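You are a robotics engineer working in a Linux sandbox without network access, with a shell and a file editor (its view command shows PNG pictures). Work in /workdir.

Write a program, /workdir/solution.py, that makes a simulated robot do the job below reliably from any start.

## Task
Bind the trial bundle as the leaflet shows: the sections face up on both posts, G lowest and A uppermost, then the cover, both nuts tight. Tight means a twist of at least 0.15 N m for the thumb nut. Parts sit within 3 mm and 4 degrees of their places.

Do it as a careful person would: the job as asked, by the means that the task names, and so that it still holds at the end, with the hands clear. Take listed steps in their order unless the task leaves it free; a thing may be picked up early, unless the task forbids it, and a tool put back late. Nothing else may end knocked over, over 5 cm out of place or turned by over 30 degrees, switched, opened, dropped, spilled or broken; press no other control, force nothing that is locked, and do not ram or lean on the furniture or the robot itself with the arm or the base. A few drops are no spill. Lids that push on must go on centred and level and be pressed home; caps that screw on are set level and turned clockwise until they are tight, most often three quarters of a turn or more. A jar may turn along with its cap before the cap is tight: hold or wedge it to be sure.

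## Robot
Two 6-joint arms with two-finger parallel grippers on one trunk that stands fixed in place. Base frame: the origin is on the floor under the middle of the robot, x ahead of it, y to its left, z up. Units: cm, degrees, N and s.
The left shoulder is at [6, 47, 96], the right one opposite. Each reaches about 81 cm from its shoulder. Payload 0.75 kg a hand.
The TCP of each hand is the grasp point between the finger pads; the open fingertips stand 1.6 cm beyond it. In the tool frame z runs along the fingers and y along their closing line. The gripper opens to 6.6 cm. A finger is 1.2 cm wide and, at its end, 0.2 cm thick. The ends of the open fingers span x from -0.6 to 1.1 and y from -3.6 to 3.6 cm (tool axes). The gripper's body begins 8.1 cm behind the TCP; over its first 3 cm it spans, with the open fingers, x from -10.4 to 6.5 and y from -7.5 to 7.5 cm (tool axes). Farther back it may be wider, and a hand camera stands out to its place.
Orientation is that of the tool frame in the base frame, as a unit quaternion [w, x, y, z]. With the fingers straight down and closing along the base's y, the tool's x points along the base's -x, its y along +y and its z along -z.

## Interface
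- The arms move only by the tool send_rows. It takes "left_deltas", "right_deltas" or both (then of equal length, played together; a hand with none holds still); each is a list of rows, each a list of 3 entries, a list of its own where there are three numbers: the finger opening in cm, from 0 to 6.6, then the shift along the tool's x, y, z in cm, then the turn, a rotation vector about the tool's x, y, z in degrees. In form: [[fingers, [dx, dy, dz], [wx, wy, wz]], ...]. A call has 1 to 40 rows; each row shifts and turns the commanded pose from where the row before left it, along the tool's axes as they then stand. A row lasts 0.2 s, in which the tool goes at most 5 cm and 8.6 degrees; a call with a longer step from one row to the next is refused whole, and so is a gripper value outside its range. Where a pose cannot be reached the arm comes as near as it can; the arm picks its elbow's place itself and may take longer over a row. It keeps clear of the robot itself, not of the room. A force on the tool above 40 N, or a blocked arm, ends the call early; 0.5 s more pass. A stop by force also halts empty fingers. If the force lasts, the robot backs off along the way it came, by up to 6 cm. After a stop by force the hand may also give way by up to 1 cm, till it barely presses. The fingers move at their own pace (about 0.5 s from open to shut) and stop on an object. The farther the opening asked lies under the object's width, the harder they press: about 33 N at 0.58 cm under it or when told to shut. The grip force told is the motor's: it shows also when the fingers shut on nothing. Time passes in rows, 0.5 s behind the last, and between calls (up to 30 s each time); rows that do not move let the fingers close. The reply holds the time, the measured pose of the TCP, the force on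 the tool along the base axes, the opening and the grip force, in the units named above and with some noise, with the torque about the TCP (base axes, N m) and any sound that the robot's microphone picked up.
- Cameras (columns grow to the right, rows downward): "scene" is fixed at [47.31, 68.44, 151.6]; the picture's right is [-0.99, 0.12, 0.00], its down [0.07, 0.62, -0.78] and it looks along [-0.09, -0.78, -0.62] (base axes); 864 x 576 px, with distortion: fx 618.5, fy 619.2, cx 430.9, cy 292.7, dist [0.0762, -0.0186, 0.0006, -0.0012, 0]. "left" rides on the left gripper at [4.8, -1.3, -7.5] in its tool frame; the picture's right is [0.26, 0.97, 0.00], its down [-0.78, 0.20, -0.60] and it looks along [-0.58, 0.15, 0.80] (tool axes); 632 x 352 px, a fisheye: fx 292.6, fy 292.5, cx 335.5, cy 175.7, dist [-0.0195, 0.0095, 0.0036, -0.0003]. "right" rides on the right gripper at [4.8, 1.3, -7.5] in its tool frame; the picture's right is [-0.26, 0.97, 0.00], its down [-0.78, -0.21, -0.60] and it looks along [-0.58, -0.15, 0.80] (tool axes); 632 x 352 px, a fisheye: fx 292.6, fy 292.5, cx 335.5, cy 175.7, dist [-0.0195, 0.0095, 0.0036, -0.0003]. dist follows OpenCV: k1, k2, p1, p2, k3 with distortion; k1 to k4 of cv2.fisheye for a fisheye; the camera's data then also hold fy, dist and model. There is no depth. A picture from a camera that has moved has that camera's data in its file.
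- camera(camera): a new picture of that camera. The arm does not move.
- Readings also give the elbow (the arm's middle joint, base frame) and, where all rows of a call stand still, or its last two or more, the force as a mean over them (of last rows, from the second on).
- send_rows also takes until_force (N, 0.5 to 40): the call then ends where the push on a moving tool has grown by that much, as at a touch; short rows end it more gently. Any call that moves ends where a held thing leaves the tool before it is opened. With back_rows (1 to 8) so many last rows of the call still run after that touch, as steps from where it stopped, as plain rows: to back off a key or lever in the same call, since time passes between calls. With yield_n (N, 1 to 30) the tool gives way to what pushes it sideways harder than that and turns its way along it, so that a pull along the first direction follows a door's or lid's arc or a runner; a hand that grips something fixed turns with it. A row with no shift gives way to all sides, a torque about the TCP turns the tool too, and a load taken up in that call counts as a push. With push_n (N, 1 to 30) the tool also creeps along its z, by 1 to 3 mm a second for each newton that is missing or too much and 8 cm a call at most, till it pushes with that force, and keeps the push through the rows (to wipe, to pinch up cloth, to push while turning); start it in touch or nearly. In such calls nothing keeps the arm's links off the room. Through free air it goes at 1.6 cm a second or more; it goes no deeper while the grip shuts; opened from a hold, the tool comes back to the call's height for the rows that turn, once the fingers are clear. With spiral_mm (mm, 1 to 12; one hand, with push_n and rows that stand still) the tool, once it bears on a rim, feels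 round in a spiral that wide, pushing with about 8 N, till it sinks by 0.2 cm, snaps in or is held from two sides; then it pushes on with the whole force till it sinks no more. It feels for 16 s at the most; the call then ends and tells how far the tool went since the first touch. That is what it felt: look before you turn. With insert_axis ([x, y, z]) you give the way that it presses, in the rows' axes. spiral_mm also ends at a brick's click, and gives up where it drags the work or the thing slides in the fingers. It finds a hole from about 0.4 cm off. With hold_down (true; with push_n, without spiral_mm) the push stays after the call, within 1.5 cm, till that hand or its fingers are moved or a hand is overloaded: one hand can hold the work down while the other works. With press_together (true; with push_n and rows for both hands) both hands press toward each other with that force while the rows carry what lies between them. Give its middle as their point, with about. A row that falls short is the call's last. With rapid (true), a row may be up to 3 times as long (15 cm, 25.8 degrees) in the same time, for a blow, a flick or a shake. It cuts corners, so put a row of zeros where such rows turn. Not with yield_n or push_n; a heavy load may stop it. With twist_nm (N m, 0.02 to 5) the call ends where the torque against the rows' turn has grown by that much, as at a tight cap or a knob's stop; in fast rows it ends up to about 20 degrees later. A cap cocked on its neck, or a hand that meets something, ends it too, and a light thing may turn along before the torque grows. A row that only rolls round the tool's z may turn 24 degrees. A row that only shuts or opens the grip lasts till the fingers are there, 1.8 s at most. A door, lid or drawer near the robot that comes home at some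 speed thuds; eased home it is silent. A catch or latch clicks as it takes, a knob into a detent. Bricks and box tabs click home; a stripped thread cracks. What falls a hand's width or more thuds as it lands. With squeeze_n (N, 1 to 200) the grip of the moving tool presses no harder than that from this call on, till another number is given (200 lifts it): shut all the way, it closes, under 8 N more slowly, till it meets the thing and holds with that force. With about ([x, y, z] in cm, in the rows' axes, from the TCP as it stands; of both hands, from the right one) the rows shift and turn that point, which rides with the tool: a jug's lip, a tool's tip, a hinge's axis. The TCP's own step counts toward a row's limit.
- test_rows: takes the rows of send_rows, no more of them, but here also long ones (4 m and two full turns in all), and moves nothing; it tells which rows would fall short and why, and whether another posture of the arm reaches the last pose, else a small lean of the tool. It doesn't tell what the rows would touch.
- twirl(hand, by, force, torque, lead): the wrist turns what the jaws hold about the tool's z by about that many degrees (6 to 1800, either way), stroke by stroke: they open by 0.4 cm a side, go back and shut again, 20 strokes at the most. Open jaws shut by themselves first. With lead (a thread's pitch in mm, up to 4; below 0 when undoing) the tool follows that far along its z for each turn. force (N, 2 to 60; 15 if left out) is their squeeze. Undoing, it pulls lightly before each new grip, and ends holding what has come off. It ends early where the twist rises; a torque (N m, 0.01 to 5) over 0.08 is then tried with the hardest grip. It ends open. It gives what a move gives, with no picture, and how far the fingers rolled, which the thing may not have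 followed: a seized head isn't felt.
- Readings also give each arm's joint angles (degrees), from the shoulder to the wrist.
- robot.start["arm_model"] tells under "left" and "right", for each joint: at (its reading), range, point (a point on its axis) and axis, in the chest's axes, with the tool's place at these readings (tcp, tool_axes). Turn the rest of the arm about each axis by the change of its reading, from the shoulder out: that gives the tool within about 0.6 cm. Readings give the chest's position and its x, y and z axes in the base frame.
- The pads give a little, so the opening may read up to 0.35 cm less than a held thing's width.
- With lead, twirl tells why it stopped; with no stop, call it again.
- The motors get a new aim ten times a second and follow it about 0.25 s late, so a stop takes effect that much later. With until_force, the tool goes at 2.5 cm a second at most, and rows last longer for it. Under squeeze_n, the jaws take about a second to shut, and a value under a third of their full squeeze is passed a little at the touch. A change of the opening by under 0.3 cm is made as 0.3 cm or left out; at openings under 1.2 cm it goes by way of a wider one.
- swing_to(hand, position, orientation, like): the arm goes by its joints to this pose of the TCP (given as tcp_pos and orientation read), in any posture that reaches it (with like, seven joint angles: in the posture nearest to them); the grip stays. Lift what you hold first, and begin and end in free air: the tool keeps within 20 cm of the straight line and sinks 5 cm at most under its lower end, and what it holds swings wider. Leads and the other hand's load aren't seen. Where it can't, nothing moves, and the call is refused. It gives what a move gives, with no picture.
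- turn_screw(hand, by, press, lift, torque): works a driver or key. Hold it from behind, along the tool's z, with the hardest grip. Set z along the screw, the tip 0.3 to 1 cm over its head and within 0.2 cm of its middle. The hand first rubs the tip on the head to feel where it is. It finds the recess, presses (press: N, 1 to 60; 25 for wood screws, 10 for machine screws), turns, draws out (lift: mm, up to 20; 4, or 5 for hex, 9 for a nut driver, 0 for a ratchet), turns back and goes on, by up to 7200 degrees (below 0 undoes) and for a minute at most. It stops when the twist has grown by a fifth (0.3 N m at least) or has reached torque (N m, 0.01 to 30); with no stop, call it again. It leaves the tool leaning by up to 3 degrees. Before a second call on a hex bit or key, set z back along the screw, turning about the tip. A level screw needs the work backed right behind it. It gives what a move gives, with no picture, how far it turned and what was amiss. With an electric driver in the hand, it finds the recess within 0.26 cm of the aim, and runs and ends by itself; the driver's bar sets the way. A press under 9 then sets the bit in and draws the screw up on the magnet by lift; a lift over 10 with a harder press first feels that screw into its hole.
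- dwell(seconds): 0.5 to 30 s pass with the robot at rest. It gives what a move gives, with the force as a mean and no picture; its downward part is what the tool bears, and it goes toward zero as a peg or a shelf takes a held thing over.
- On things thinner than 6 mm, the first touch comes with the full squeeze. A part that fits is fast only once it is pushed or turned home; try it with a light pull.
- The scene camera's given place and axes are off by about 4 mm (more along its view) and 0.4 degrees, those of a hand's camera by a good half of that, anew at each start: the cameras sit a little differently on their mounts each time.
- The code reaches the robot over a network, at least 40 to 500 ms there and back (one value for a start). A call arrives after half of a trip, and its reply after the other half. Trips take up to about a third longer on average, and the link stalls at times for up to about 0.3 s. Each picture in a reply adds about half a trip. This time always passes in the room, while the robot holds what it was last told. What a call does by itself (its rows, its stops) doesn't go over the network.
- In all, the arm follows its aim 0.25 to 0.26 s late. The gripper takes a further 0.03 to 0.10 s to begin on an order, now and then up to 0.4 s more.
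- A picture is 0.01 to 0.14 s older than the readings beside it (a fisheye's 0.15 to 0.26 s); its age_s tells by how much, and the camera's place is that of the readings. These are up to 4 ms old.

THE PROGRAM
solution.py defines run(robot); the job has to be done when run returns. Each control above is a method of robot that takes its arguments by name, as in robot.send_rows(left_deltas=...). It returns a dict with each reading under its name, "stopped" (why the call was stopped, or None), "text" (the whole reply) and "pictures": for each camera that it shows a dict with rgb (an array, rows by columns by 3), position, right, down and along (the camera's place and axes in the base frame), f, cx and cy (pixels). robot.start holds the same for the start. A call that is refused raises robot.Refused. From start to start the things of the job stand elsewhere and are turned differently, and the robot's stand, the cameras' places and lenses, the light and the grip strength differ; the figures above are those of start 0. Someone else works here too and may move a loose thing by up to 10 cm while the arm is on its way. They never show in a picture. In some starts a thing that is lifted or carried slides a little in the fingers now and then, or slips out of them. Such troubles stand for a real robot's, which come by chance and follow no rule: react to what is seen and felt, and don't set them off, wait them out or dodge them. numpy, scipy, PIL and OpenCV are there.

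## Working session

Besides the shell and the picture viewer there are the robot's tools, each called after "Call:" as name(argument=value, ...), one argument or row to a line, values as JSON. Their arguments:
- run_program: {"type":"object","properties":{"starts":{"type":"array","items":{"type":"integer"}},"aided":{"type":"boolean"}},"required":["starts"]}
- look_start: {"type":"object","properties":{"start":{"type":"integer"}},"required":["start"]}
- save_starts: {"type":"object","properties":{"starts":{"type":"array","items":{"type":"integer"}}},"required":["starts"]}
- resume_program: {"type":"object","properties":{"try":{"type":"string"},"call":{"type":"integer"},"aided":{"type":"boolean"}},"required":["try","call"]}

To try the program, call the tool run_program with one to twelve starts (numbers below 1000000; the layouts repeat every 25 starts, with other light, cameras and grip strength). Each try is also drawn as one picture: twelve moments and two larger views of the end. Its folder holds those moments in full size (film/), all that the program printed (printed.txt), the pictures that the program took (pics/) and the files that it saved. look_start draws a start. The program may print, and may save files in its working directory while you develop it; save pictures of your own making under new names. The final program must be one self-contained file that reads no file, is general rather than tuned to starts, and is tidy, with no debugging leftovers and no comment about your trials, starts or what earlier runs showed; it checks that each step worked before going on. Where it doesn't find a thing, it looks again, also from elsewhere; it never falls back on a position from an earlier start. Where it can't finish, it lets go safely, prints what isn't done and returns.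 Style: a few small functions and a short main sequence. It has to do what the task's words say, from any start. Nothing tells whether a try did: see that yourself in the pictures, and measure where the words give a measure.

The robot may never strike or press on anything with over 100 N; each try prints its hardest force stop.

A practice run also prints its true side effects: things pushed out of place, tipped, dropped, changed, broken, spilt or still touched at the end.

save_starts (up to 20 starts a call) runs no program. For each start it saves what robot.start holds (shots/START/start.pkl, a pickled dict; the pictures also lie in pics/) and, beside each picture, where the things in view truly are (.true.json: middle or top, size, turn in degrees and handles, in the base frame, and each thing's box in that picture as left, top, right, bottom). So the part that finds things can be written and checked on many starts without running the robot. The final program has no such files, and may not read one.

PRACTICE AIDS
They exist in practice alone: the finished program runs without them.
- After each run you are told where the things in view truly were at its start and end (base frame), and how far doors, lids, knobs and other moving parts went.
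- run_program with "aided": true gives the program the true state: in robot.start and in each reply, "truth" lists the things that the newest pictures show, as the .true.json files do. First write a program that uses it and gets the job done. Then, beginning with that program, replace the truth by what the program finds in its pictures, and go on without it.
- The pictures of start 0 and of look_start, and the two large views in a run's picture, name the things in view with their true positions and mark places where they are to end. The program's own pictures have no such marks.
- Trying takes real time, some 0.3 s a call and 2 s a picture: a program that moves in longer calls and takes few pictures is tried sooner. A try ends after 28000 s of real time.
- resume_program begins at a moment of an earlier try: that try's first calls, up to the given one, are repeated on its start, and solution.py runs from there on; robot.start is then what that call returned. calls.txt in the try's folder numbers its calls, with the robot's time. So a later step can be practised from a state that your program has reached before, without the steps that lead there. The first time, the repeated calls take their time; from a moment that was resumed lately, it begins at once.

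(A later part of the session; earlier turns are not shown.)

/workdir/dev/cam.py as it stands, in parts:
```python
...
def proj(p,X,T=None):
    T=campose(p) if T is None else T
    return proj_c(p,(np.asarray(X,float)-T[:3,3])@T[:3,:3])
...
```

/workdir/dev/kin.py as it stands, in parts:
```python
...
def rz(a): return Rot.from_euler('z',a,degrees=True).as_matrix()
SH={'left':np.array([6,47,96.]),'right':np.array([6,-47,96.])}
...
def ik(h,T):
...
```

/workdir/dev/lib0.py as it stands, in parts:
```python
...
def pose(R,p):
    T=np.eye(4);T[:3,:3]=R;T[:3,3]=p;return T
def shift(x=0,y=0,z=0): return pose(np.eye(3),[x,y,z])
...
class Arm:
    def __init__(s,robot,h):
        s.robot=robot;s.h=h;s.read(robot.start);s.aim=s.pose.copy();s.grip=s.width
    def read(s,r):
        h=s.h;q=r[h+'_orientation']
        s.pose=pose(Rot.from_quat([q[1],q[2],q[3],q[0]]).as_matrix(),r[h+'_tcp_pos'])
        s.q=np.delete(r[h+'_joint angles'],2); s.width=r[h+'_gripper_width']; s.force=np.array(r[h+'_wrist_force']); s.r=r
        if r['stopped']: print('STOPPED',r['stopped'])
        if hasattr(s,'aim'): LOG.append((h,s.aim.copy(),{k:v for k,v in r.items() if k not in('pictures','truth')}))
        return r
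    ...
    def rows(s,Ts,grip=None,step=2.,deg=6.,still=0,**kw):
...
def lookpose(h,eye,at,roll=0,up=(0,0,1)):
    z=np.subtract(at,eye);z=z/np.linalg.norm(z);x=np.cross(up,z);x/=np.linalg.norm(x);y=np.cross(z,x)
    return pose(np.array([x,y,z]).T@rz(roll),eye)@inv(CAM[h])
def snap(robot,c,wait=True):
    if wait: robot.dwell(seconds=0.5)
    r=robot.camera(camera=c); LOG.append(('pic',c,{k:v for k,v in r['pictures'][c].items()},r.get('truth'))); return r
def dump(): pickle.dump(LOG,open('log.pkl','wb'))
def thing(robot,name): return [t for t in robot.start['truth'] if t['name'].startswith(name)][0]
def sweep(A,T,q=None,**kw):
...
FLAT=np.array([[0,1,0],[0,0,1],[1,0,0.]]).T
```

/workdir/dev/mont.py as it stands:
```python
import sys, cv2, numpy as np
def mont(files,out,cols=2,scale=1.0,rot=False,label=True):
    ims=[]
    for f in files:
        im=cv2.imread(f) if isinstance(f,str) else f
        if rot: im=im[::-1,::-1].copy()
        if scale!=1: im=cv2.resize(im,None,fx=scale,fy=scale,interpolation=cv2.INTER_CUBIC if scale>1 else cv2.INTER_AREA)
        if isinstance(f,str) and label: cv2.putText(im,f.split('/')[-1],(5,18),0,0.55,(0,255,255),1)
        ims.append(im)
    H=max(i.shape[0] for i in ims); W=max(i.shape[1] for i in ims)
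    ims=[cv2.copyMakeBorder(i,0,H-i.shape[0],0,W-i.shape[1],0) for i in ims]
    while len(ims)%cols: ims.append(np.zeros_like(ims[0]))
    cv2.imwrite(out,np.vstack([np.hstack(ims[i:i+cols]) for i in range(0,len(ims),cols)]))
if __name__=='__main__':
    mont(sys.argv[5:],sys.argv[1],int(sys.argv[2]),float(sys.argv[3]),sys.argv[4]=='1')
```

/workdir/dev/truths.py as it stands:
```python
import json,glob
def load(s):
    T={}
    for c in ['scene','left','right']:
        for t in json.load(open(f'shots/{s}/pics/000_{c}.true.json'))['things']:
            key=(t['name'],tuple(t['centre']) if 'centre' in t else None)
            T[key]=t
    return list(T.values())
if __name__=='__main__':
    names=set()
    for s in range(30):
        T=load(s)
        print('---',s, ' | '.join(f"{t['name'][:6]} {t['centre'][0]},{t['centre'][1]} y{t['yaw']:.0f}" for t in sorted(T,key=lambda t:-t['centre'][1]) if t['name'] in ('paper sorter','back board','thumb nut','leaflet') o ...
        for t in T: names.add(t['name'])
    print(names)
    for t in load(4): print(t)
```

```bash
cd /workdir && ls runs/006_start4/pics runs/006_start4/film; head -3 runs/006_start4/printed.txt | cut -c1-400; python3 dev/mont.py view/a.png 2 1 0 $(ls runs/005_start4/pics/0[0-9][0-9]_right.png | tail -n +2) $(ls runs/006_start4/pics/*_right.png | tail -1) ; python3 dev/mont.py view/b.png 1 2 0  $(ls runs/006_start4/pics/*_left.png | tail -1)
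```

```text
runs/006_start4/film:
00_0s.png
01_5s.png
02_11s.png
03_16s.png
04_22s.png
05_27s.png
06_39s.png
07_45s.png
08_45s.png
09_50s.png
10_51s.png
11_52s.png

runs/006_start4/pics:
039_scene.json
039_scene.png
043_right.json
043_right.png
046_scene.json
046_scene.png
063_left.json
063_left.png
065_scene.json
065_scene.png
[  67.2    2.5  129.2  -97.7   67.6 -139.7] (array([-0.22,  0.03,  1.44]), array([ 1.04, -1.35,  0.9 ]))
[{'name': 'exhibits section', 'centre': [42.7, -18.9, 102.1], 'size': [21.0, 16.2, 0.6], 'yaw': -88.0, 'tilt': 8, 'foot_top_z': [100.6, 103.6]}, {'name': 'paper sorter', 'centre': [42.8, 7.0, 76.5], 'size': [20.0, 16.0, 5.0], 'yaw': -55.0, 'tilt': 0, 'foot_top_z': [74.0, 79.0]}]
right settled 1 [ 0.01 -0.04  0.06] [0.01 0.09 0.11] q [  73.1   24.5  135.2 -103.1   76.8 -110. ]
```

View /workdir/runs/006_start4/film.png

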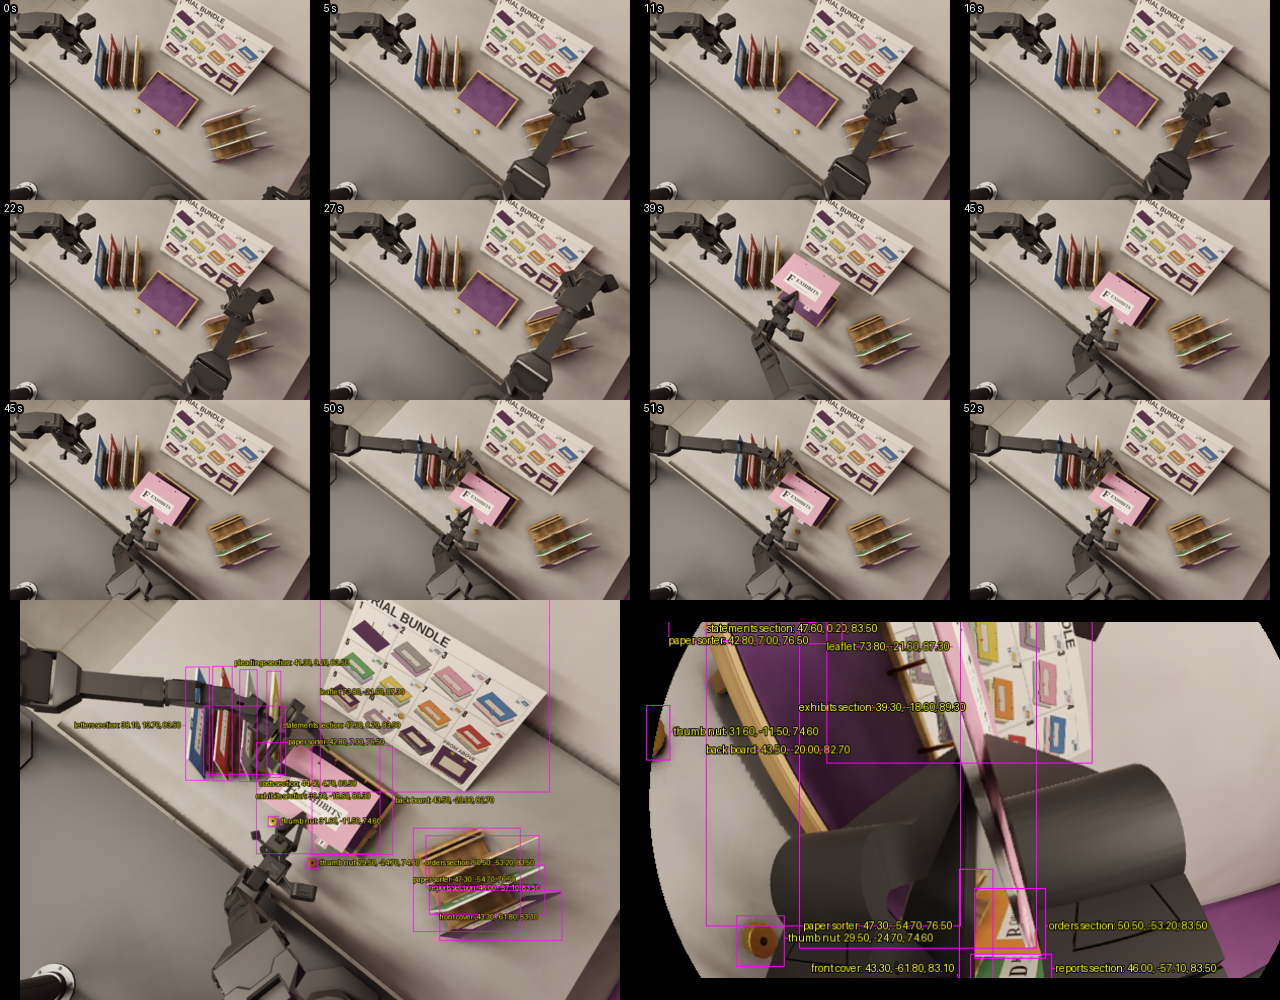

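View /workdir/view/a.png

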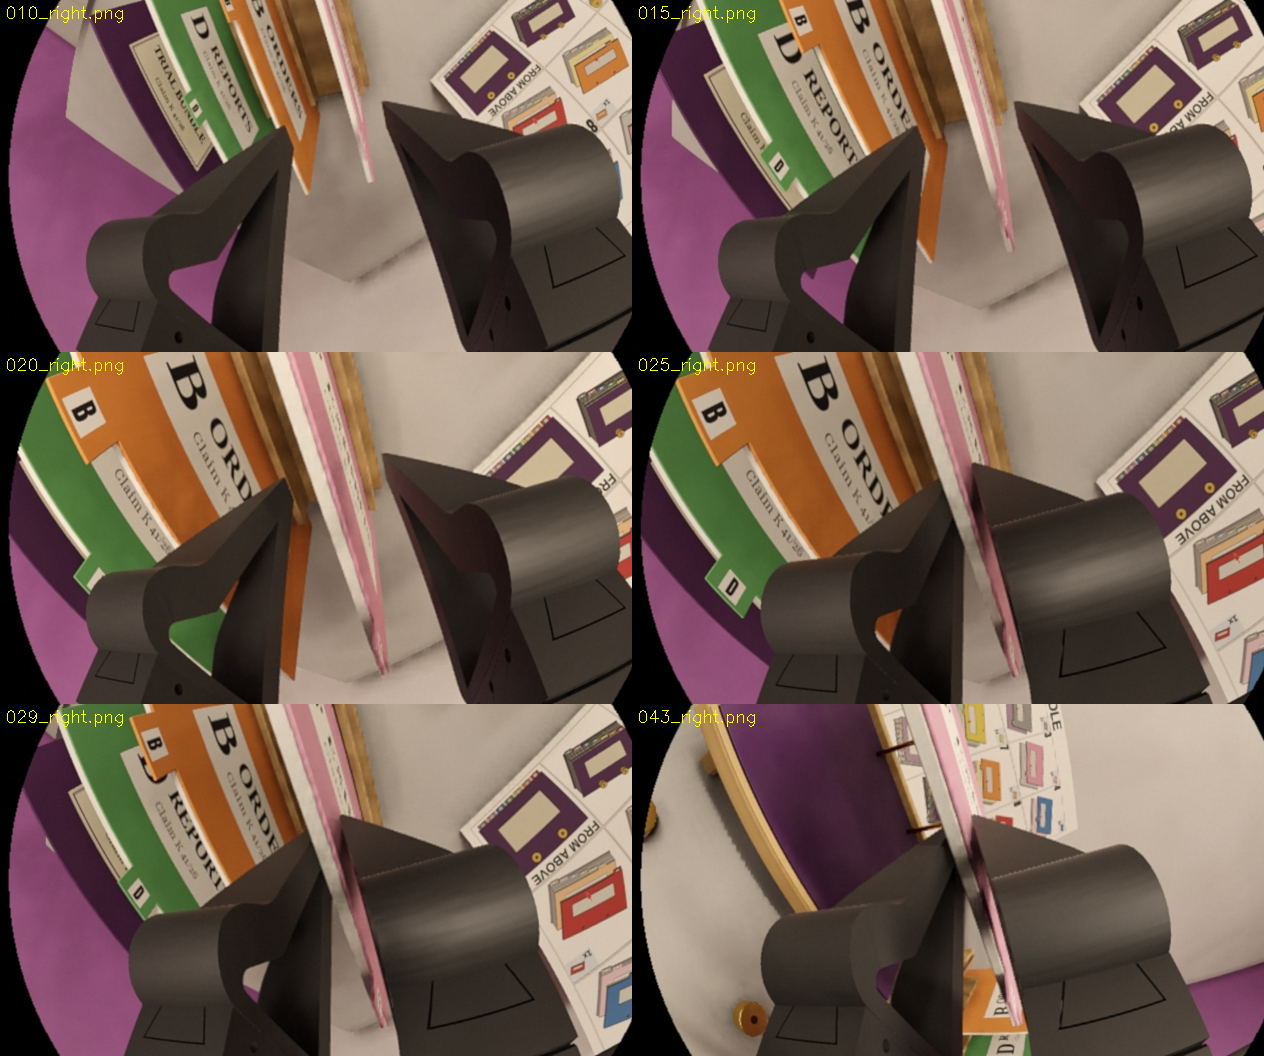

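View /workdir/view/b.png

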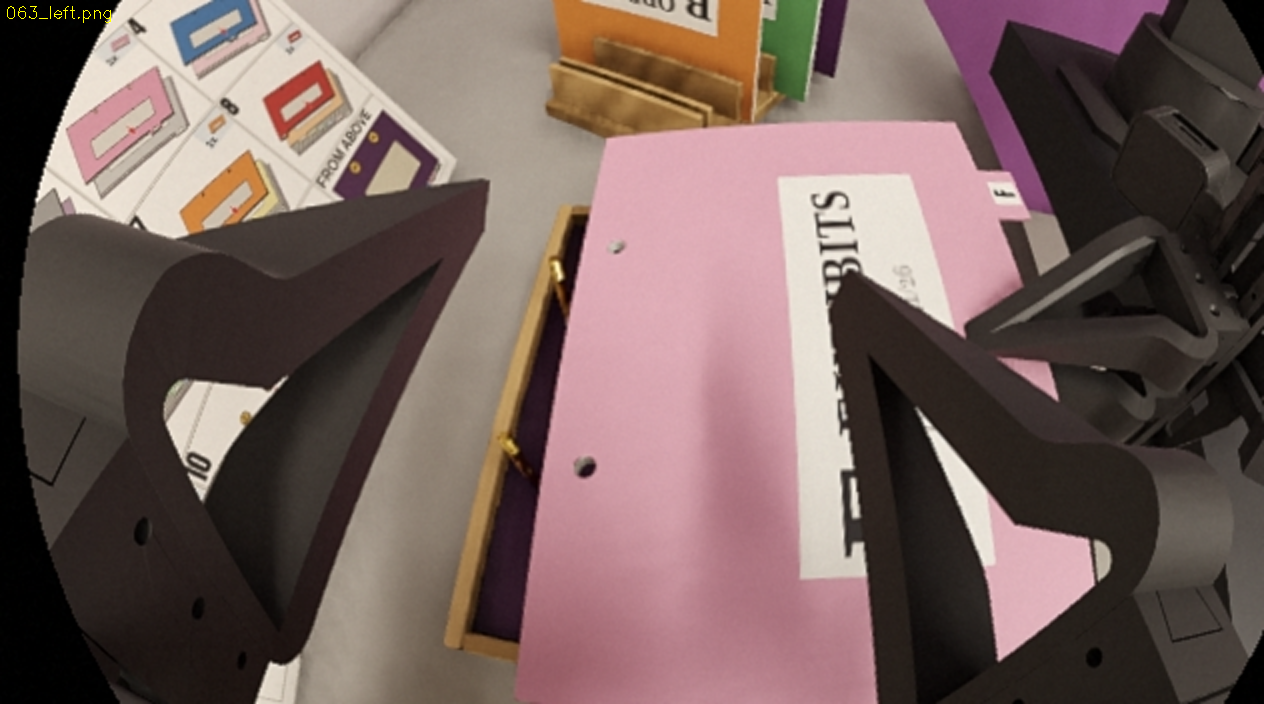

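```bash
cd /workdir
cat > dev/layouts.py <<'EOF'
import sys; sys.path.insert(0,'/workdir/dev')
import os; os.chdir('/workdir')
from truths import load
JIG={0:(53.5,-10),11:(53.5,-20),13:(48.5,-10),20:(38.5,-15),22:(43.5,-20),23:(48.5,-15)}
LET={'costs':'G','exhibits':'F','letters':'E','reports':'D','statements':'C','orders':'B','pleadings':'A','front':'V'}
def layout(s):
    T=load(s); d={'nuts':[],'plates':{}}
    for t in T:
        n=t['name'].split()[0]
        if n in LET: d['plates'][LET[n]]=(t['centre'][0],t['centre'][1],t['yaw'])
        if n=='back': d['jig']=tuple(t['centre'][:2])
        if n=='thumb': d['nuts'].append(tuple(t['centre'][:2]))
        if n=='leaflet': d['leaflet']=(t['centre'],t['yaw'],t['size'],t['tilt'])
    if 'jig' not in d: d['jig']=JIG[s%25]
    if s==0: d['nuts']=layout(25)['nuts']
    return d
EOF
cat > dev/feas.py <<'EOF'
from layouts import *
from lib0 import *
# plate frame in sorter: x down (to holes), z face normal, y left. origin top edge middle
def plate(p):
    x,y,yaw=p; n=rz(yaw)@[0,1,0]; u=np.array([0,0,-1.])
    return pose(np.array([u,np.cross(n,u),n]).T,[x,y,90.2])
def grasp(s,a,flip=0): # tool in plate frame
    return pose(rz(a)@FLAT@rz(180*flip),[1,s,0])
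def margin(h,T):
    w=T[:3,3]-20*T[:3,2]-SH[h]
    return (60.58-np.linalg.norm(w)) if ik(h,T) else -9
for s in range(25):
    d=layout(s); out=[]
    for k in 'CGAE':
        P=plate(d['plates'][k]); o=k+':'
        for h in ('left','right'):
            best=[]
            for sy in range(-9,10,3):
                for a in range(-75,76,15):
                    G=P@grasp(sy,a); m=min(margin(h,G),margin(h,shift(z=5)@G))
                    if m>0.7: best.append((abs(sy)/3+abs(a)/15,sy,a))
            o+=(f'{h[0]}({min(best)[1]},{min(best)[2]})' if best else '').ljust(10)
        out.append(o)
    print(str(s).ljust(2),d['jig'],int(d['plates']['C'][2]),' '.join(out), d.get('leaflet',''))
EOF
python3 dev/feas.py
```

```text
0  (53.5, -10) -165 C:l(0,0)    r(0,45)    G:l(0,0)    r(-3,60)   A:l(0,0)               E:l(0,0)               
1  (48.5, -25.0) -153 C:          r(-3,0)    G:l(0,0)    r(0,15)    A:l(0,0)    r(0,30)    E:l(0,0)    r(-3,30)   ([75.5, -13.5, 87.3], -91.0, [42.0, 19.3, 26.5], 0)
2  (53.5, -20.0) -164 C:l(-3,15)  r(0,30)    G:l(0,0)    r(0,45)    A:l(0,0)    r(-6,45)   E:l(0,0)    r(-9,75)   
3  (48.5, -15.0) 158 C:l(0,0)               G:l(0,0)               A:l(0,0)               E:l(0,30)              
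4  (43.5, -20.0) -145 C:          r(-3,15)   G:l(-3,0)   r(-3,15)   A:l(0,0)    r(0,30)    E:l(0,0)    r(-3,30)   
5  (48.5, -25.0) -157 C:l(0,60)   r(0,15)    G:l(0,0)    r(-3,15)   A:l(0,0)    r(-3,30)   E:l(0,0)    r(-3,45)   
6  (48.5, -25.0) -149 C:          r(-3,0)    G:l(0,0)    r(0,15)    A:l(0,0)    r(-3,15)   E:l(0,0)    r(-3,30)   
7  (43.5, -25.0) 167 C:l(0,30)   r(-3,15)   G:l(0,15)   r(0,60)    A:l(-3,0)              E:l(0,0)               ([65.7, -30.5, 87.3], -84.0, [42.0, 19.3, 26.5], 0)
8  (48.5, -15.0) 178 C:l(-3,0)   r(0,60)    G:l(0,0)               A:l(0,0)               E:l(0,0)               
9  (53.5, -20.0) -179 C:l(0,15)   r(0,45)    G:l(0,0)    r(-9,45)   A:l(0,0)               E:l(0,0)               
10 (43.5, -20.0) 175 C:l(0,15)   r(-3,45)   G:l(-3,0)              A:l(0,0)               E:l(0,0)               ([70.1, -26.5, 87.3], -89.0, [42.0, 19.3, 26.5], 0)
11 (53.5, -20) -178 C:l(-3,15)  r(-3,0)    G:l(0,0)    r(0,30)    A:l(0,0)    r(0,60)    E:l(0,0)               
12 (38.5, -15.0) -180 C:l(0,0)    r(0,45)    G:l(0,0)               A:l(0,0)               E:l(0,0)               ([69.0, -15.8, 87.3], -85.0, [42.0, 19.3, 26.5], 0)
13 (48.5, -10) 154 C:l(0,0)               G:l(0,0)               A:l(0,0)               E:                     
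14 (43.5, -20.0) 147 C:l(0,0)               G:l(0,0)               A:l(0,0)               E:l(-3,30)             
15 (43.5, -15.0) -152 C:l(-3,15)  r(0,45)    G:l(0,0)    r(-3,45)   A:l(0,0)    r(-3,60)   E:l(0,0)    r(-9,60)   ([72.6, -14.3, 87.3], -94.0, [42.0, 19.3, 26.5], 0)
16 (43.5, -20.0) -165 C:l(-3,30)  r(-3,30)   G:l(-3,0)   r(-3,45)   A:l(0,0)    r(-9,45)   E:l(0,0)               
17 (43.5, -20.0) 158 C:l(0,0)    r(-3,0)    G:l(0,0)               A:l(0,0)               E:l(0,0)               
18 (48.5, -15.0) 179 C:l(0,0)    r(0,30)    G:l(0,0)    r(-6,60)   A:l(0,0)               E:l(0,0)               
19 (53.5, -20.0) -176 C:l(-3,0)   r(0,15)    G:l(0,0)    r(-3,30)   A:l(0,0)    r(-6,60)   E:l(0,0)               
20 (38.5, -15) -176 C:l(0,0)    r(-3,30)   G:l(0,0)    r(-9,60)   A:l(0,0)               E:l(0,0)               
21 (43.5, -20.0) 173 C:l(-3,0)   r(-3,30)   G:l(0,0)               A:l(0,0)               E:l(0,0)               
22 (43.5, -20) 171 C:l(0,15)   r(0,60)    G:l(-3,0)              A:l(0,0)               E:l(0,0)               
23 (48.5, -15) -179 C:l(0,0)    r(-6,45)   G:l(0,0)               A:l(0,0)               E:l(0,0)               
24 (43.5, -20.0) 169 C:l(0,15)   r(0,30)    G:l(-3,0)   r(-6,75)   A:l(0,0)               E:l(0,0)               
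```

```bash
cd /workdir
python3 - <<'EOF'
import cv2, numpy as np
a=cv2.imread('runs/004_start4/pics/030_right.png')[::-1,::-1]
b=cv2.imread('runs/004_start4/pics/032_right.png')[::-1,::-1]
c=cv2.imread('runs/006_start4/pics/063_left.png')
z=lambda im,k: cv2.resize(im,None,fx=k,fy=k,interpolation=cv2.INTER_CUBIC)
A=np.hstack([z(a[220:320,80:200],5),z(a[170:270,370:490],5)])
B=np.hstack([z(b[220:320,170:290],5),z(b[170:270,290:410],5)])
C=np.hstack([z(c[100:150,265:325],10),z(c[205:255,243:303],10)])
cv2.imwrite('view/a.png',np.vstack([A,B,C]))
EOF
```

```text
(no output)
```

View /workdir/view/a.png

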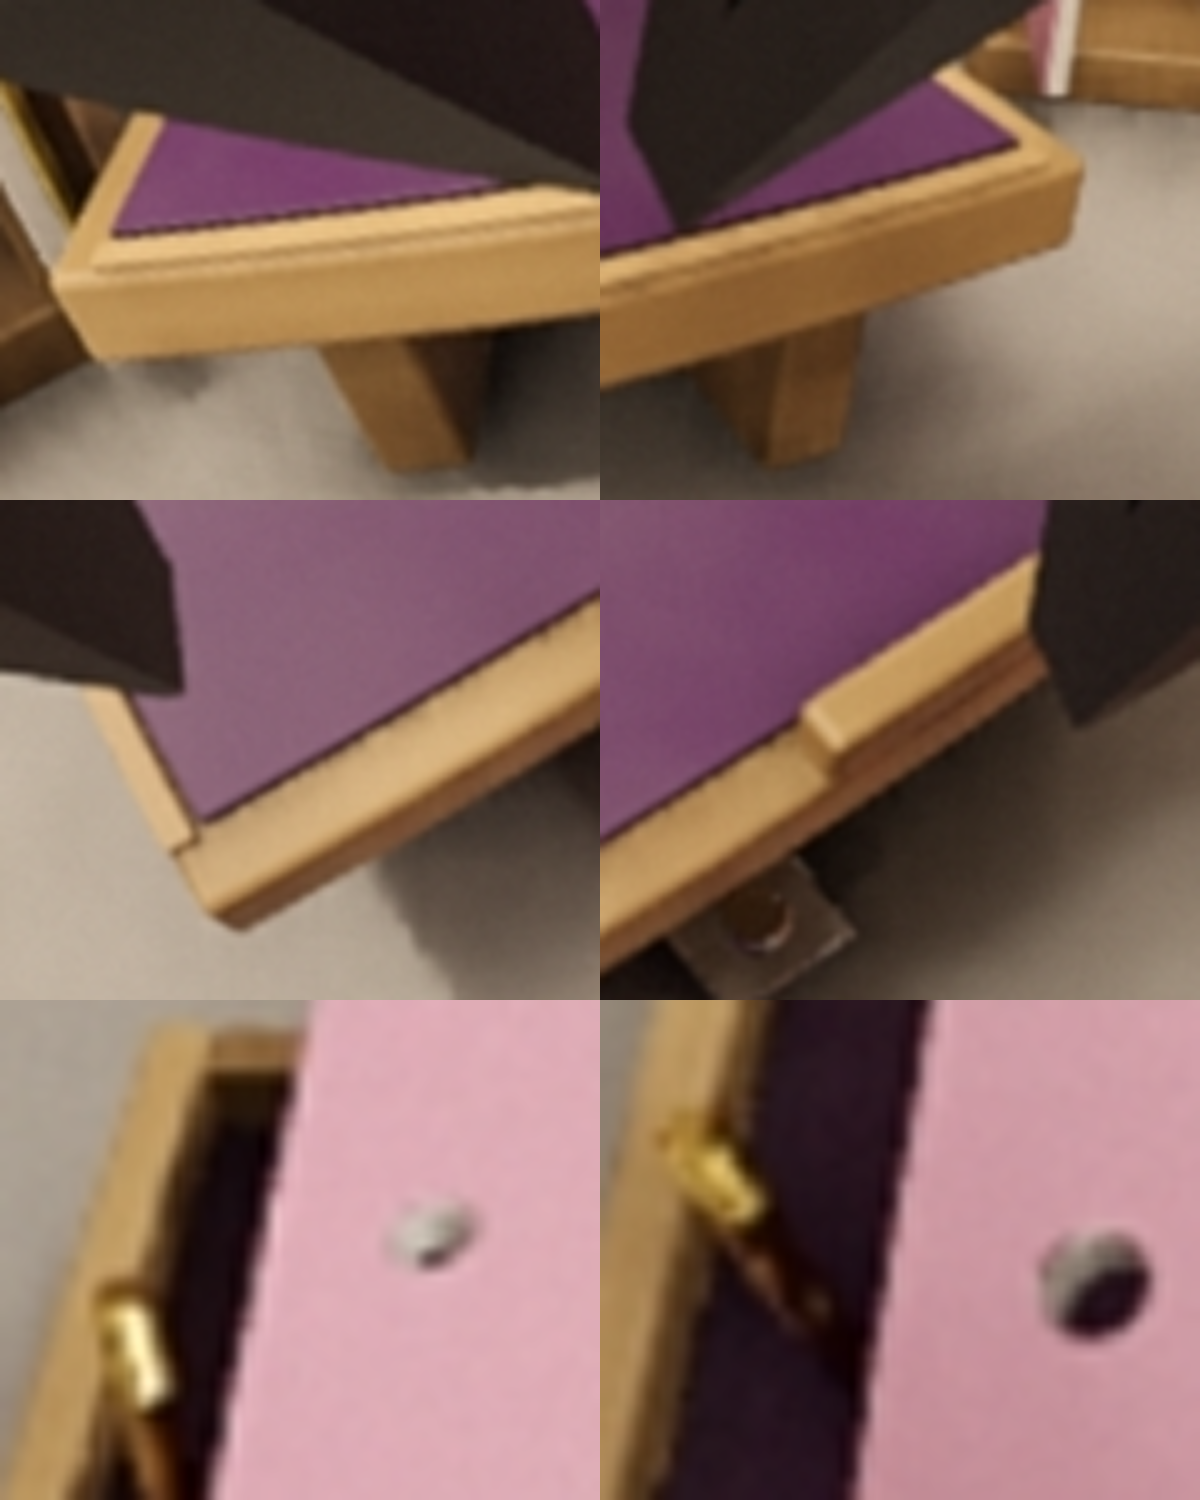

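```bash
cd /workdir && cat > dev/colstat.py <<'EOF'
from layouts import *
from cam import *
from lib0 import *
import pickle, collections
def plate(p):
    x,y,yaw=p; n=rz(yaw)@[0,1,0]; u=np.array([0,0,-1.])
    return pose(np.array([u,np.cross(n,u),n]).T,[x,y,90.2])
C=collections.defaultdict(list)
def samp(p,X):
    uv=proj(p,X).astype(np.float32)
    return np.median(cv2.remap(p['rgb'],uv[None,:,0],uv[None,:,1],cv2.INTER_LINEAR)[0],0)
for s in range(30):
    d=layout(s); p=pickle.load(open(f'shots/{s}/start.pkl','rb'))['pictures']['scene']
    rgb=p['rgb'].astype(float); px=rgb.reshape(-1,3); lum=px.mean(1); sat=px.std(1)/(lum+1)
    m=(lum>np.percentile(lum,50))&(sat<0.2); w=np.median(px[m],0)
    print(s,w.round(),end=' ')
    jx,jy=d['jig']
    C['board'].append(samp(p,[[jx+a,jy+b,80.2] for a in(-5,0,5) for b in(-8,-4,0,4,8)])/w)
    C['wood'].append(samp(p,[[jx+a,jy+b,z] for a,z in((-8.1,80.2),(8.2,81)) for b in range(-10,11,2)])/w)
    for k,v in d['plates'].items():
        P=plate(v); v=p['position']-P[:3,3]; v/=np.linalg.norm(v)
        if v@P[:3,2]>0.2: C[k].append(samp(p,[(P@[1.5,y,.3,1])[:3] for y in range(-9,10)])/w)
    for n in d['nuts']: C['nut'].append(samp(p,[[n[0]+.75*np.cos(a),n[1]+.75*np.sin(a),75.3] for a in np.arange(0,6.2,.5)])/w)
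print()
for k,v in C.items():
    v=np.array(v); ch=v/v.sum(1,keepdims=True)
    print(k,len(v),'med',np.median(v,0),'lum',np.percentile(v.mean(1),[5,50,95]),'chroma 15/50/85',np.percentile(ch,15,0),np.median(ch,0),np.percentile(ch,85,0))
EOF
python3 dev/colstat.py
```

```text
0 [170. 162. 151.] 1 [180. 159. 142.] 2 [176. 175. 167.] 3 [171. 161. 145.] 4 [184. 169. 154.] 5 [168. 162. 153.] 6 [160. 147. 130.] 7 [178. 166. 150.] 8 [202. 194. 182.] 9 [207. 201. 198.] 10 [182. 173. 164.] 11 [186. 168. 152.] 12 [179. 170. 163.] 13 [196. 195. 185.] 14 [178. 161. 142.] 15 [173. 165. 151.] 16 [179. 174. 169.] 17 [163. 162. 152.] 18 [201. 201. 197.] 19 [147. 151. 149.] 20 [166. 166. 167.] 21 [179. 170. 155.] 22 [207. 198. 187.] 23 [184. 176. 163.] 24 [209. 190. 174.] 25 [152. 146. 137.] 26 [192. 184. 168.] 27 [192. 186. 175.] 28 [181. 174. 165.] 29 [193. 191. 182.] 
board 30 med [0.54 0.36 0.58] lum [0.39 0.48 0.59] chroma 15/50/85 [0.35 0.23 0.35] [0.36 0.24 0.39] [0.37 0.3  0.4 ]
wood 30 med [0.79 0.69 0.64] lum [0.43 0.69 0.96] chroma 15/50/85 [0.35 0.32 0.27] [0.38 0.34 0.28] [0.39 0.35 0.33]
F 8 med [1.12 0.91 1.01] lum [0.86 1.01 1.11] chroma 15/50/85 [0.36 0.29 0.33] [0.37 0.3  0.33] [0.38 0.31 0.34]
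D 16 med [0.57 0.81 0.55] lum [0.51 0.64 1.04] chroma 15/50/85 [0.27 0.35 0.28] [0.29 0.42 0.29] [0.32 0.45 0.32]
B 13 med [1.05 0.74 0.44] lum [0.59 0.72 1.04] chroma 15/50/85 [0.36 0.33 0.16] [0.46 0.33 0.2 ] [0.51 0.34 0.31]
V 17 med [0.43 0.25 0.47] lum [0.3  0.38 0.94] chroma 15/50/85 [0.35 0.2  0.31] [0.37 0.22 0.4 ] [0.38 0.34 0.41]
nut 60 med [0.79 0.68 0.42] lum [0.33 0.62 0.84] chroma 15/50/85 [0.34 0.33 0.19] [0.41 0.36 0.23] [0.43 0.38 0.33]
G 23 med [0.61 0.59 0.56] lum [0.39 0.59 0.93] chroma 15/50/85 [0.34 0.33 0.32] [0.34 0.33 0.32] [0.35 0.34 0.33]
E 27 med [0.35 0.4  0.59] lum [0.33 0.43 1.15] chroma 15/50/85 [0.21 0.31 0.34] [0.26 0.32 0.42] [0.33 0.33 0.48]
C 16 med [0.8  0.73 0.56] lum [0.47 0.72 0.92] chroma 15/50/85 [0.35 0.33 0.15] [0.39 0.35 0.25] [0.47 0.38 0.31]
A 26 med [0.72 0.51 0.48] lum [0.28 0.58 1.13] chroma 15/50/85 [0.35 0.2  0.18] [0.43 0.3  0.27] [0.62 0.33 0.32]
```

```bash
cd /workdir && cat > solution.py <<'EOF'
import sys; sys.path.insert(0,'/workdir/dev')
from lib0 import *
def run(robot):
    try: main(robot)
    finally: dump()
def toq(A,q): sweep(A,None,np.array(q,float))
def best(h,eye,at,rolls):
    c=[]
    for r in rolls:
        T=lookpose(h,eye,at,r)
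        c+=[(np.abs(q[[3,5]]).sum()+abs(r),r,T) for q in ik(h,T) if q[4]>10 and T[2,3]>87]
    return min(c,key=lambda c:c[0])[2] if c else None
def main(robot):
    L,R=Arm(robot,'left'),Arm(robot,'right')
    for A in (L,R): A.rows([shift(z=112-A.pose[2,3])@A.pose],step=4); toq(A,[-15,-20,95,0,90,0])
    r=snap(robot,'scene'); T=r['truth']
    so=[t['centre'] for t in T if t['name']=='paper sorter']; so.sort(key=lambda c:-c[1])
    print([t for t in T if t['name']=='back board'], so)
    toq(R,[35,-20,95,0,90,35])
    r=snap(robot,'right'); b=[t['centre'] for t in T+r['truth'] if t['name']=='back board']
    bx,by=b[0][:2] if b else (48,-15)
    views=[([bx-14,by,112],[bx,by,80]),([bx-16,by-6,103],[bx+2,by,80]),([bx-6,by-2,100],[bx+4,by,82]),([bx-3,by-12,104],[bx+3,by,82]),([bx-14,by,112],[bx,by,80]),
           ([so[0][0]-10,so[0][1]-24,118],[so[0][0],so[0][1],86]),([so[1][0]-8,so[1][1]+20,120],[so[1][0],so[1][1],86]),([bx-14,by,112],[bx,by,80])]
    for eye,at in views:
        P=best('right',eye,at,range(-60,61,15))
        if P is None: print('none',eye); continue
        sweep(R,P); snap(robot,'right')
    toq(R,[35,-20,95,0,90,35]); toq(R,[-15,-20,95,0,90,0]); toq(L,[45,-10,90,0,80,0])
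    for eye,at in [([bx-3,by+18,108],[bx+4,by,84]),([bx-6,by+14,104],[bx+4,by,84]),([bx-8,by+22,106],[bx+4,by,84]),([bx-3,by+18,108],[bx+4,by,84])]:
        c=[(np.abs(q[[3,5]]).sum(),T) for r in range(0,360,15) for T in [lookpose('left',eye,at,r)] for q in ik('left',T) if q[4]>10 and T[2,3]>95]
        if not c: print('none L',eye); continue
        sweep(L,min(c,key=lambda c:c[0])[1]); snap(robot,'left')
EOF
```

```text
(no output)
```

Call:
run_program(
  starts=[4,12,2,8],
  aided=true,
)

```text
start 4: the program crashed; ended at 16 s after 9 calls; force stops 0; side effects: none; picture: runs/007_start4/film.png
truly, at the start (base frame, cm): costs section middle [44.4, 4.7, 83.5], turned -145.0 degrees; exhibits section middle [52.2, -45.3, 83.5], turned -35.0 degrees; letters section middle [38.1, 13.7, 83.5], turned -145.0 degrees; reports section middle [45.9, -54.3, 83.5], turned -35.0 degrees; statements section middle [47.6, 0.2, 83.5], turned -145.0 degrees; orders section middle [49.1, -49.8, 83.5], turned -35.0 degrees; pleadings section middle [41.3, 9.2, 83.5], turned -145.0 degrees; front cover middle [42.7, -58.8, 83.1], turned -35.0 degrees; thumb nut middle [31.6, -11.5, 74.6], turned -71.0 degrees; thumb nut middle [29.5, -24.7, 74.6], turned 165.0 degrees; paper sorter middle [42.8, 7.0, 76.5], turned -55.0 degrees; paper sorter middle [47.5, -52.0, 76.5], turned -125.0 degrees; back board middle [43.5, -20.0, 82.7], turned -90.0 degrees
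truly, at the end (base frame, cm): costs section middle [44.4, 4.7, 83.5], turned -145.0 degrees; exhibits section middle [52.2, -45.3, 83.5], turned -35.0 degrees; letters section middle [38.1, 13.7, 83.5], turned -145.0 degrees; reports section middle [45.9, -54.3, 83.5], turned -35.0 degrees; statements section middle [47.6, 0.2, 83.5], turned -145.0 degrees; orders section middle [49.1, -49.8, 83.5], turned -35.0 degrees; pleadings section middle [41.3, 9.2, 83.5], turned -145.0 degrees; front cover middle [42.7, -58.8, 83.1], turned -35.0 degrees; thumb nut middle [31.6, -11.5, 74.6], turned -71.0 degrees; thumb nut middle [29.5, -24.7, 74.6], turned 165.0 degrees; back board middle [43.5, -20.0, 82.7], turned -90.0 degrees
[] [[47.5, -52.0, 76.5]]
Traceback (most recent call last):
  File "solution.py", line 4, in run
    try: main(robot)
         ~~~~^^^^^^^
  File "solution.py", line 23, in main
    ([so[0][0]-10,so[0][1]-24,118],[so[0][0],so[0][1],86]),([so[1][0]-8,so[1][1]+20,120],[so[1][0],so[1][1],86]),([bx-14,by,112],[bx,by,80])]
                                                             ~~^^^
IndexError: list index out of range

start 12: the program crashed; ended at 1 s after 1 calls; force stops 0; side effects: none; picture: runs/007_start12/film.png
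truly, at the start (base frame, cm): costs section middle [43.0, 12.0, 83.5], turned -180.0 degrees; exhibits section middle [35.1, -39.5, 83.5], turned 25.0 degrees; letters section middle [43.0, 23.0, 83.5], turned -180.0 degrees; reports section middle [39.7, -49.5, 83.5], turned 25.0 degrees; statements section middle [43.1, 6.5, 83.5], turned -180.0 degrees; orders section middle [37.4, -44.5, 83.5], turned 25.0 degrees; pleadings section middle [43.0, 17.5, 83.5], turned -180.0 degrees; front cover middle [42.0, -54.5, 83.1], turned 25.0 degrees; thumb nut middle [26.7, -26.8, 74.6], turned 46.0 degrees; thumb nut middle [18.3, -4.2, 74.6], turned -104.0 degrees; back board middle [38.5, -15.0, 82.7], turned -90.0 degrees; paper sorter middle [43.0, 14.8, 76.5], turned -90.0 degrees; leaflet middle [69.0, -15.8, 87.3], turned -85.0 degrees
truly, at the end (base frame, cm): costs section middle [43.0, 12.0, 83.5], turned -180.0 degrees; exhibits section middle [35.1, -39.5, 83.5], turned 25.0 degrees; letters section middle [43.0, 23.0, 83.5], turned -180.0 degrees; reports section middle [39.7, -49.5, 83.5], turned 25.0 degrees; statements section middle [43.1, 6.5, 83.5], turned -180.0 degrees; orders section middle [37.4, -44.5, 83.5], turned 25.0 degrees; pleadings section middle [43.0, 17.5, 83.5], turned -180.0 degrees; front cover middle [42.0, -54.5, 83.1], turned 25.0 degrees; thumb nut middle [26.7, -26.8, 74.6], turned 46.0 degrees; thumb nut middle [18.3, -4.2, 74.6], turned -104.0 degrees; back board middle [38.5, -15.0, 82.7], turned -90.0 degrees; paper sorter middle [43.0, 14.8, 76.5], turned -90.0 degrees; leaflet middle [69.0, -15.8, 87.3], turned -85.0 degrees
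Traceback (most recent call last):
  File "solution.py", line 4, in run
    try: main(robot)
         ~~~~^^^^^^^
  File "solution.py", line 15, in main
    for A in (L,R): A.rows([shift(z=112-A.pose[2,3])@A.pose],step=4); toq(A,[-15,-20,95,0,90,0])
                    ~~~~~~^^^^^^^^^^^^^^^^^^^^^^^^^^^^^^^^^^^^^^^^^^
  File "/workdir/dev/lib0.py", line 42, in rows
    r=s.read(s.robot.send_rows(**{s.h+'_deltas':rows[i:i+40]},**kw))
             ~~~~~~~~~~~~~~~~~^^^^^^^^^^^^^^^^^^^^^^^^^^^^^^^^^^^^^
Refused: 6.61 is not a number from 0 to 6.6

start 2: the program crashed; ended at 16 s after 9 calls; force stops 0; side effects: none; picture: runs/007_start2/film.png
truly, at the start (base frame, cm): costs section middle [45.7, 8.5, 83.5], turned -164.0 degrees; exhibits section middle [41.9, -36.2, 83.5], turned -11.0 degrees; letters section middle [42.6, 19.1, 83.5], turned -164.0 degrees; reports section middle [39.7, -47.0, 83.5], turned -11.0 degrees; statements section middle [47.2, 3.2, 83.5], turned -164.0 degrees; orders section middle [40.8, -41.6, 83.5], turned -11.0 degrees; pleadings section middle [44.2, 13.8, 83.5], turned -164.0 degrees; front cover middle [38.6, -52.4, 83.1], turned -11.0 degrees; thumb nut middle [40.4, -6.1, 74.6], turned -70.0 degrees; thumb nut middle [40.5, -21.3, 74.6], turned -74.0 degrees; back board middle [53.5, -20.0, 82.7], turned -90.0 degrees; paper sorter middle [44.9, 11.2, 76.5], turned -74.0 degrees; paper sorter middle [40.3, -44.3, 76.5], turned -101.0 degrees
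truly, at the end (base frame, cm): costs section middle [45.7, 8.5, 83.5], turned -164.0 degrees; exhibits section middle [41.9, -36.2, 83.5], turned -11.0 degrees; letters section middle [42.6, 19.1, 83.5], turned -164.0 degrees; reports section middle [39.7, -47.0, 83.5], turned -11.0 degrees; statements section middle [47.2, 3.2, 83.5], turned -164.0 degrees; orders section middle [40.8, -41.6, 83.5], turned -11.0 degrees; pleadings section middle [44.2, 13.8, 83.5], turned -164.0 degrees; front cover middle [38.6, -52.4, 83.1], turned -11.0 degrees; thumb nut middle [40.4, -6.1, 74.6], turned -70.0 degrees; thumb nut middle [40.5, -21.3, 74.6], turned -74.0 degrees; paper sorter middle [40.3, -44.3, 76.5], turned -101.0 degrees; back board middle [53.5, -20.0, 82.7], turned -90.0 degrees
[] [[40.3, -44.3, 76.5]]
Traceback (most recent call last):
  File "solution.py", line 4, in run
    try: main(robot)
         ~~~~^^^^^^^
  File "solution.py", line 23, in main
    ([so[0][0]-10,so[0][1]-24,118],[so[0][0],so[0][1],86]),([so[1][0]-8,so[1][1]+20,120],[so[1][0],so[1][1],86]),([bx-14,by,112],[bx,by,80])]
                                                             ~~^^^
IndexError: list index out of range

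start 8: the program crashed; ended at 17 s after 9 calls; force stops 0; side effects: none; picture: runs/007_start8/film.png
truly, at the start (base frame, cm): costs section middle [47.2, 11.7, 83.5], turned 178.0 degrees; exhibits section middle [42.2, -37.3, 83.5], turned -10.0 degrees; letters section middle [47.7, 22.7, 83.5], turned 178.0 degrees; reports section middle [40.4, -48.1, 83.5], turned -10.0 degrees; statements section middle [47.0, 6.2, 83.5], turned 178.0 degrees; orders section middle [41.3, -42.7, 83.5], turned -10.0 degrees; pleadings section middle [47.4, 17.2, 83.5], turned 178.0 degrees; front cover middle [39.4, -53.5, 83.1], turned -10.0 degrees; thumb nut middle [36.1, -18.1, 74.6], turned -93.0 degrees; thumb nut middle [31.8, -4.4, 74.6], turned -78.0 degrees; back board middle [48.5, -15.0, 82.7], turned -90.0 degrees; paper sorter middle [47.3, 14.4, 76.5], turned -92.0 degrees; paper sorter middle [40.8, -45.4, 76.5], turned -100.0 degrees
truly, at the end (base frame, cm): costs section middle [47.2, 11.7, 83.5], turned 178.0 degrees; exhibits section middle [42.2, -37.3, 83.5], turned -10.0 degrees; letters section middle [47.7, 22.7, 83.5], turned 178.0 degrees; reports section middle [40.4, -48.1, 83.5], turned -10.0 degrees; statements section middle [47.0, 6.2, 83.5], turned 178.0 degrees; orders section middle [41.3, -42.7, 83.5], turned -10.0 degrees; pleadings section middle [47.4, 17.2, 83.5], turned 178.0 degrees; front cover middle [39.4, -53.5, 83.1], turned -10.0 degrees; thumb nut middle [36.1, -18.1, 74.6], turned -93.0 degrees; thumb nut middle [31.8, -4.4, 74.6], turned -78.0 degrees; back board middle [48.5, -15.0, 82.7], turned -90.0 degrees; paper sorter middle [40.8, -45.4, 76.5], turned -100.0 degrees
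[] [[40.8, -45.4, 76.5]]
Traceback (most recent call last):
  File "solution.py", line 4, in run
    try: main(robot)
         ~~~~^^^^^^^
  File "solution.py", line 23, in main
    ([so[0][0]-10,so[0][1]-24,118],[so[0][0],so[0][1],86]),([so[1][0]-8,so[1][1]+20,120],[so[1][0],so[1][1],86]),([bx-14,by,112],[bx,by,80])]
                                                             ~~^^^
IndexError: list index out of range
```

```bash
cd /workdir && sed -i 's/s.grip=s.width$/s.grip=min(s.width,6.6)/' dev/lib0.py && cat >> dev/lib0.py <<'EOF'
def which(robot):
    import os; cwd=os.getcwd()
    import layouts
    c=thing(robot,'costs')['centre'] if any(t['name'].startswith('costs') for t in robot.start['truth']) else None
    Ls=[layouts.layout(s) for s in range(25)]; os.chdir(cwd)
    return min(Ls,key=lambda d:np.hypot(d['plates']['G'][0]-c[0],d['plates']['G'][1]-c[1]))
EOF
python3 - <<'EOF'
s=open('/workdir/solution.py').read()
s=s.replace("""    so=[t['centre'] for t in T if t['name']=='paper sorter']; so.sort(key=lambda c:-c[1])
    print([t for t in T if t['name']=='back board'], so)
""","""    d=which(robot); so=[d['plates']['G'],d['plates']['B']]; bx,by=d['jig']
""").replace("""    r=snap(robot,'right'); b=[t['centre'] for t in T+r['truth'] if t['name']=='back board']
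    bx,by=b[0][:2] if b else (48,-15)
""","")
open('/workdir/solution.py','w').write(s)
EOF
```

```text
(no output)
```

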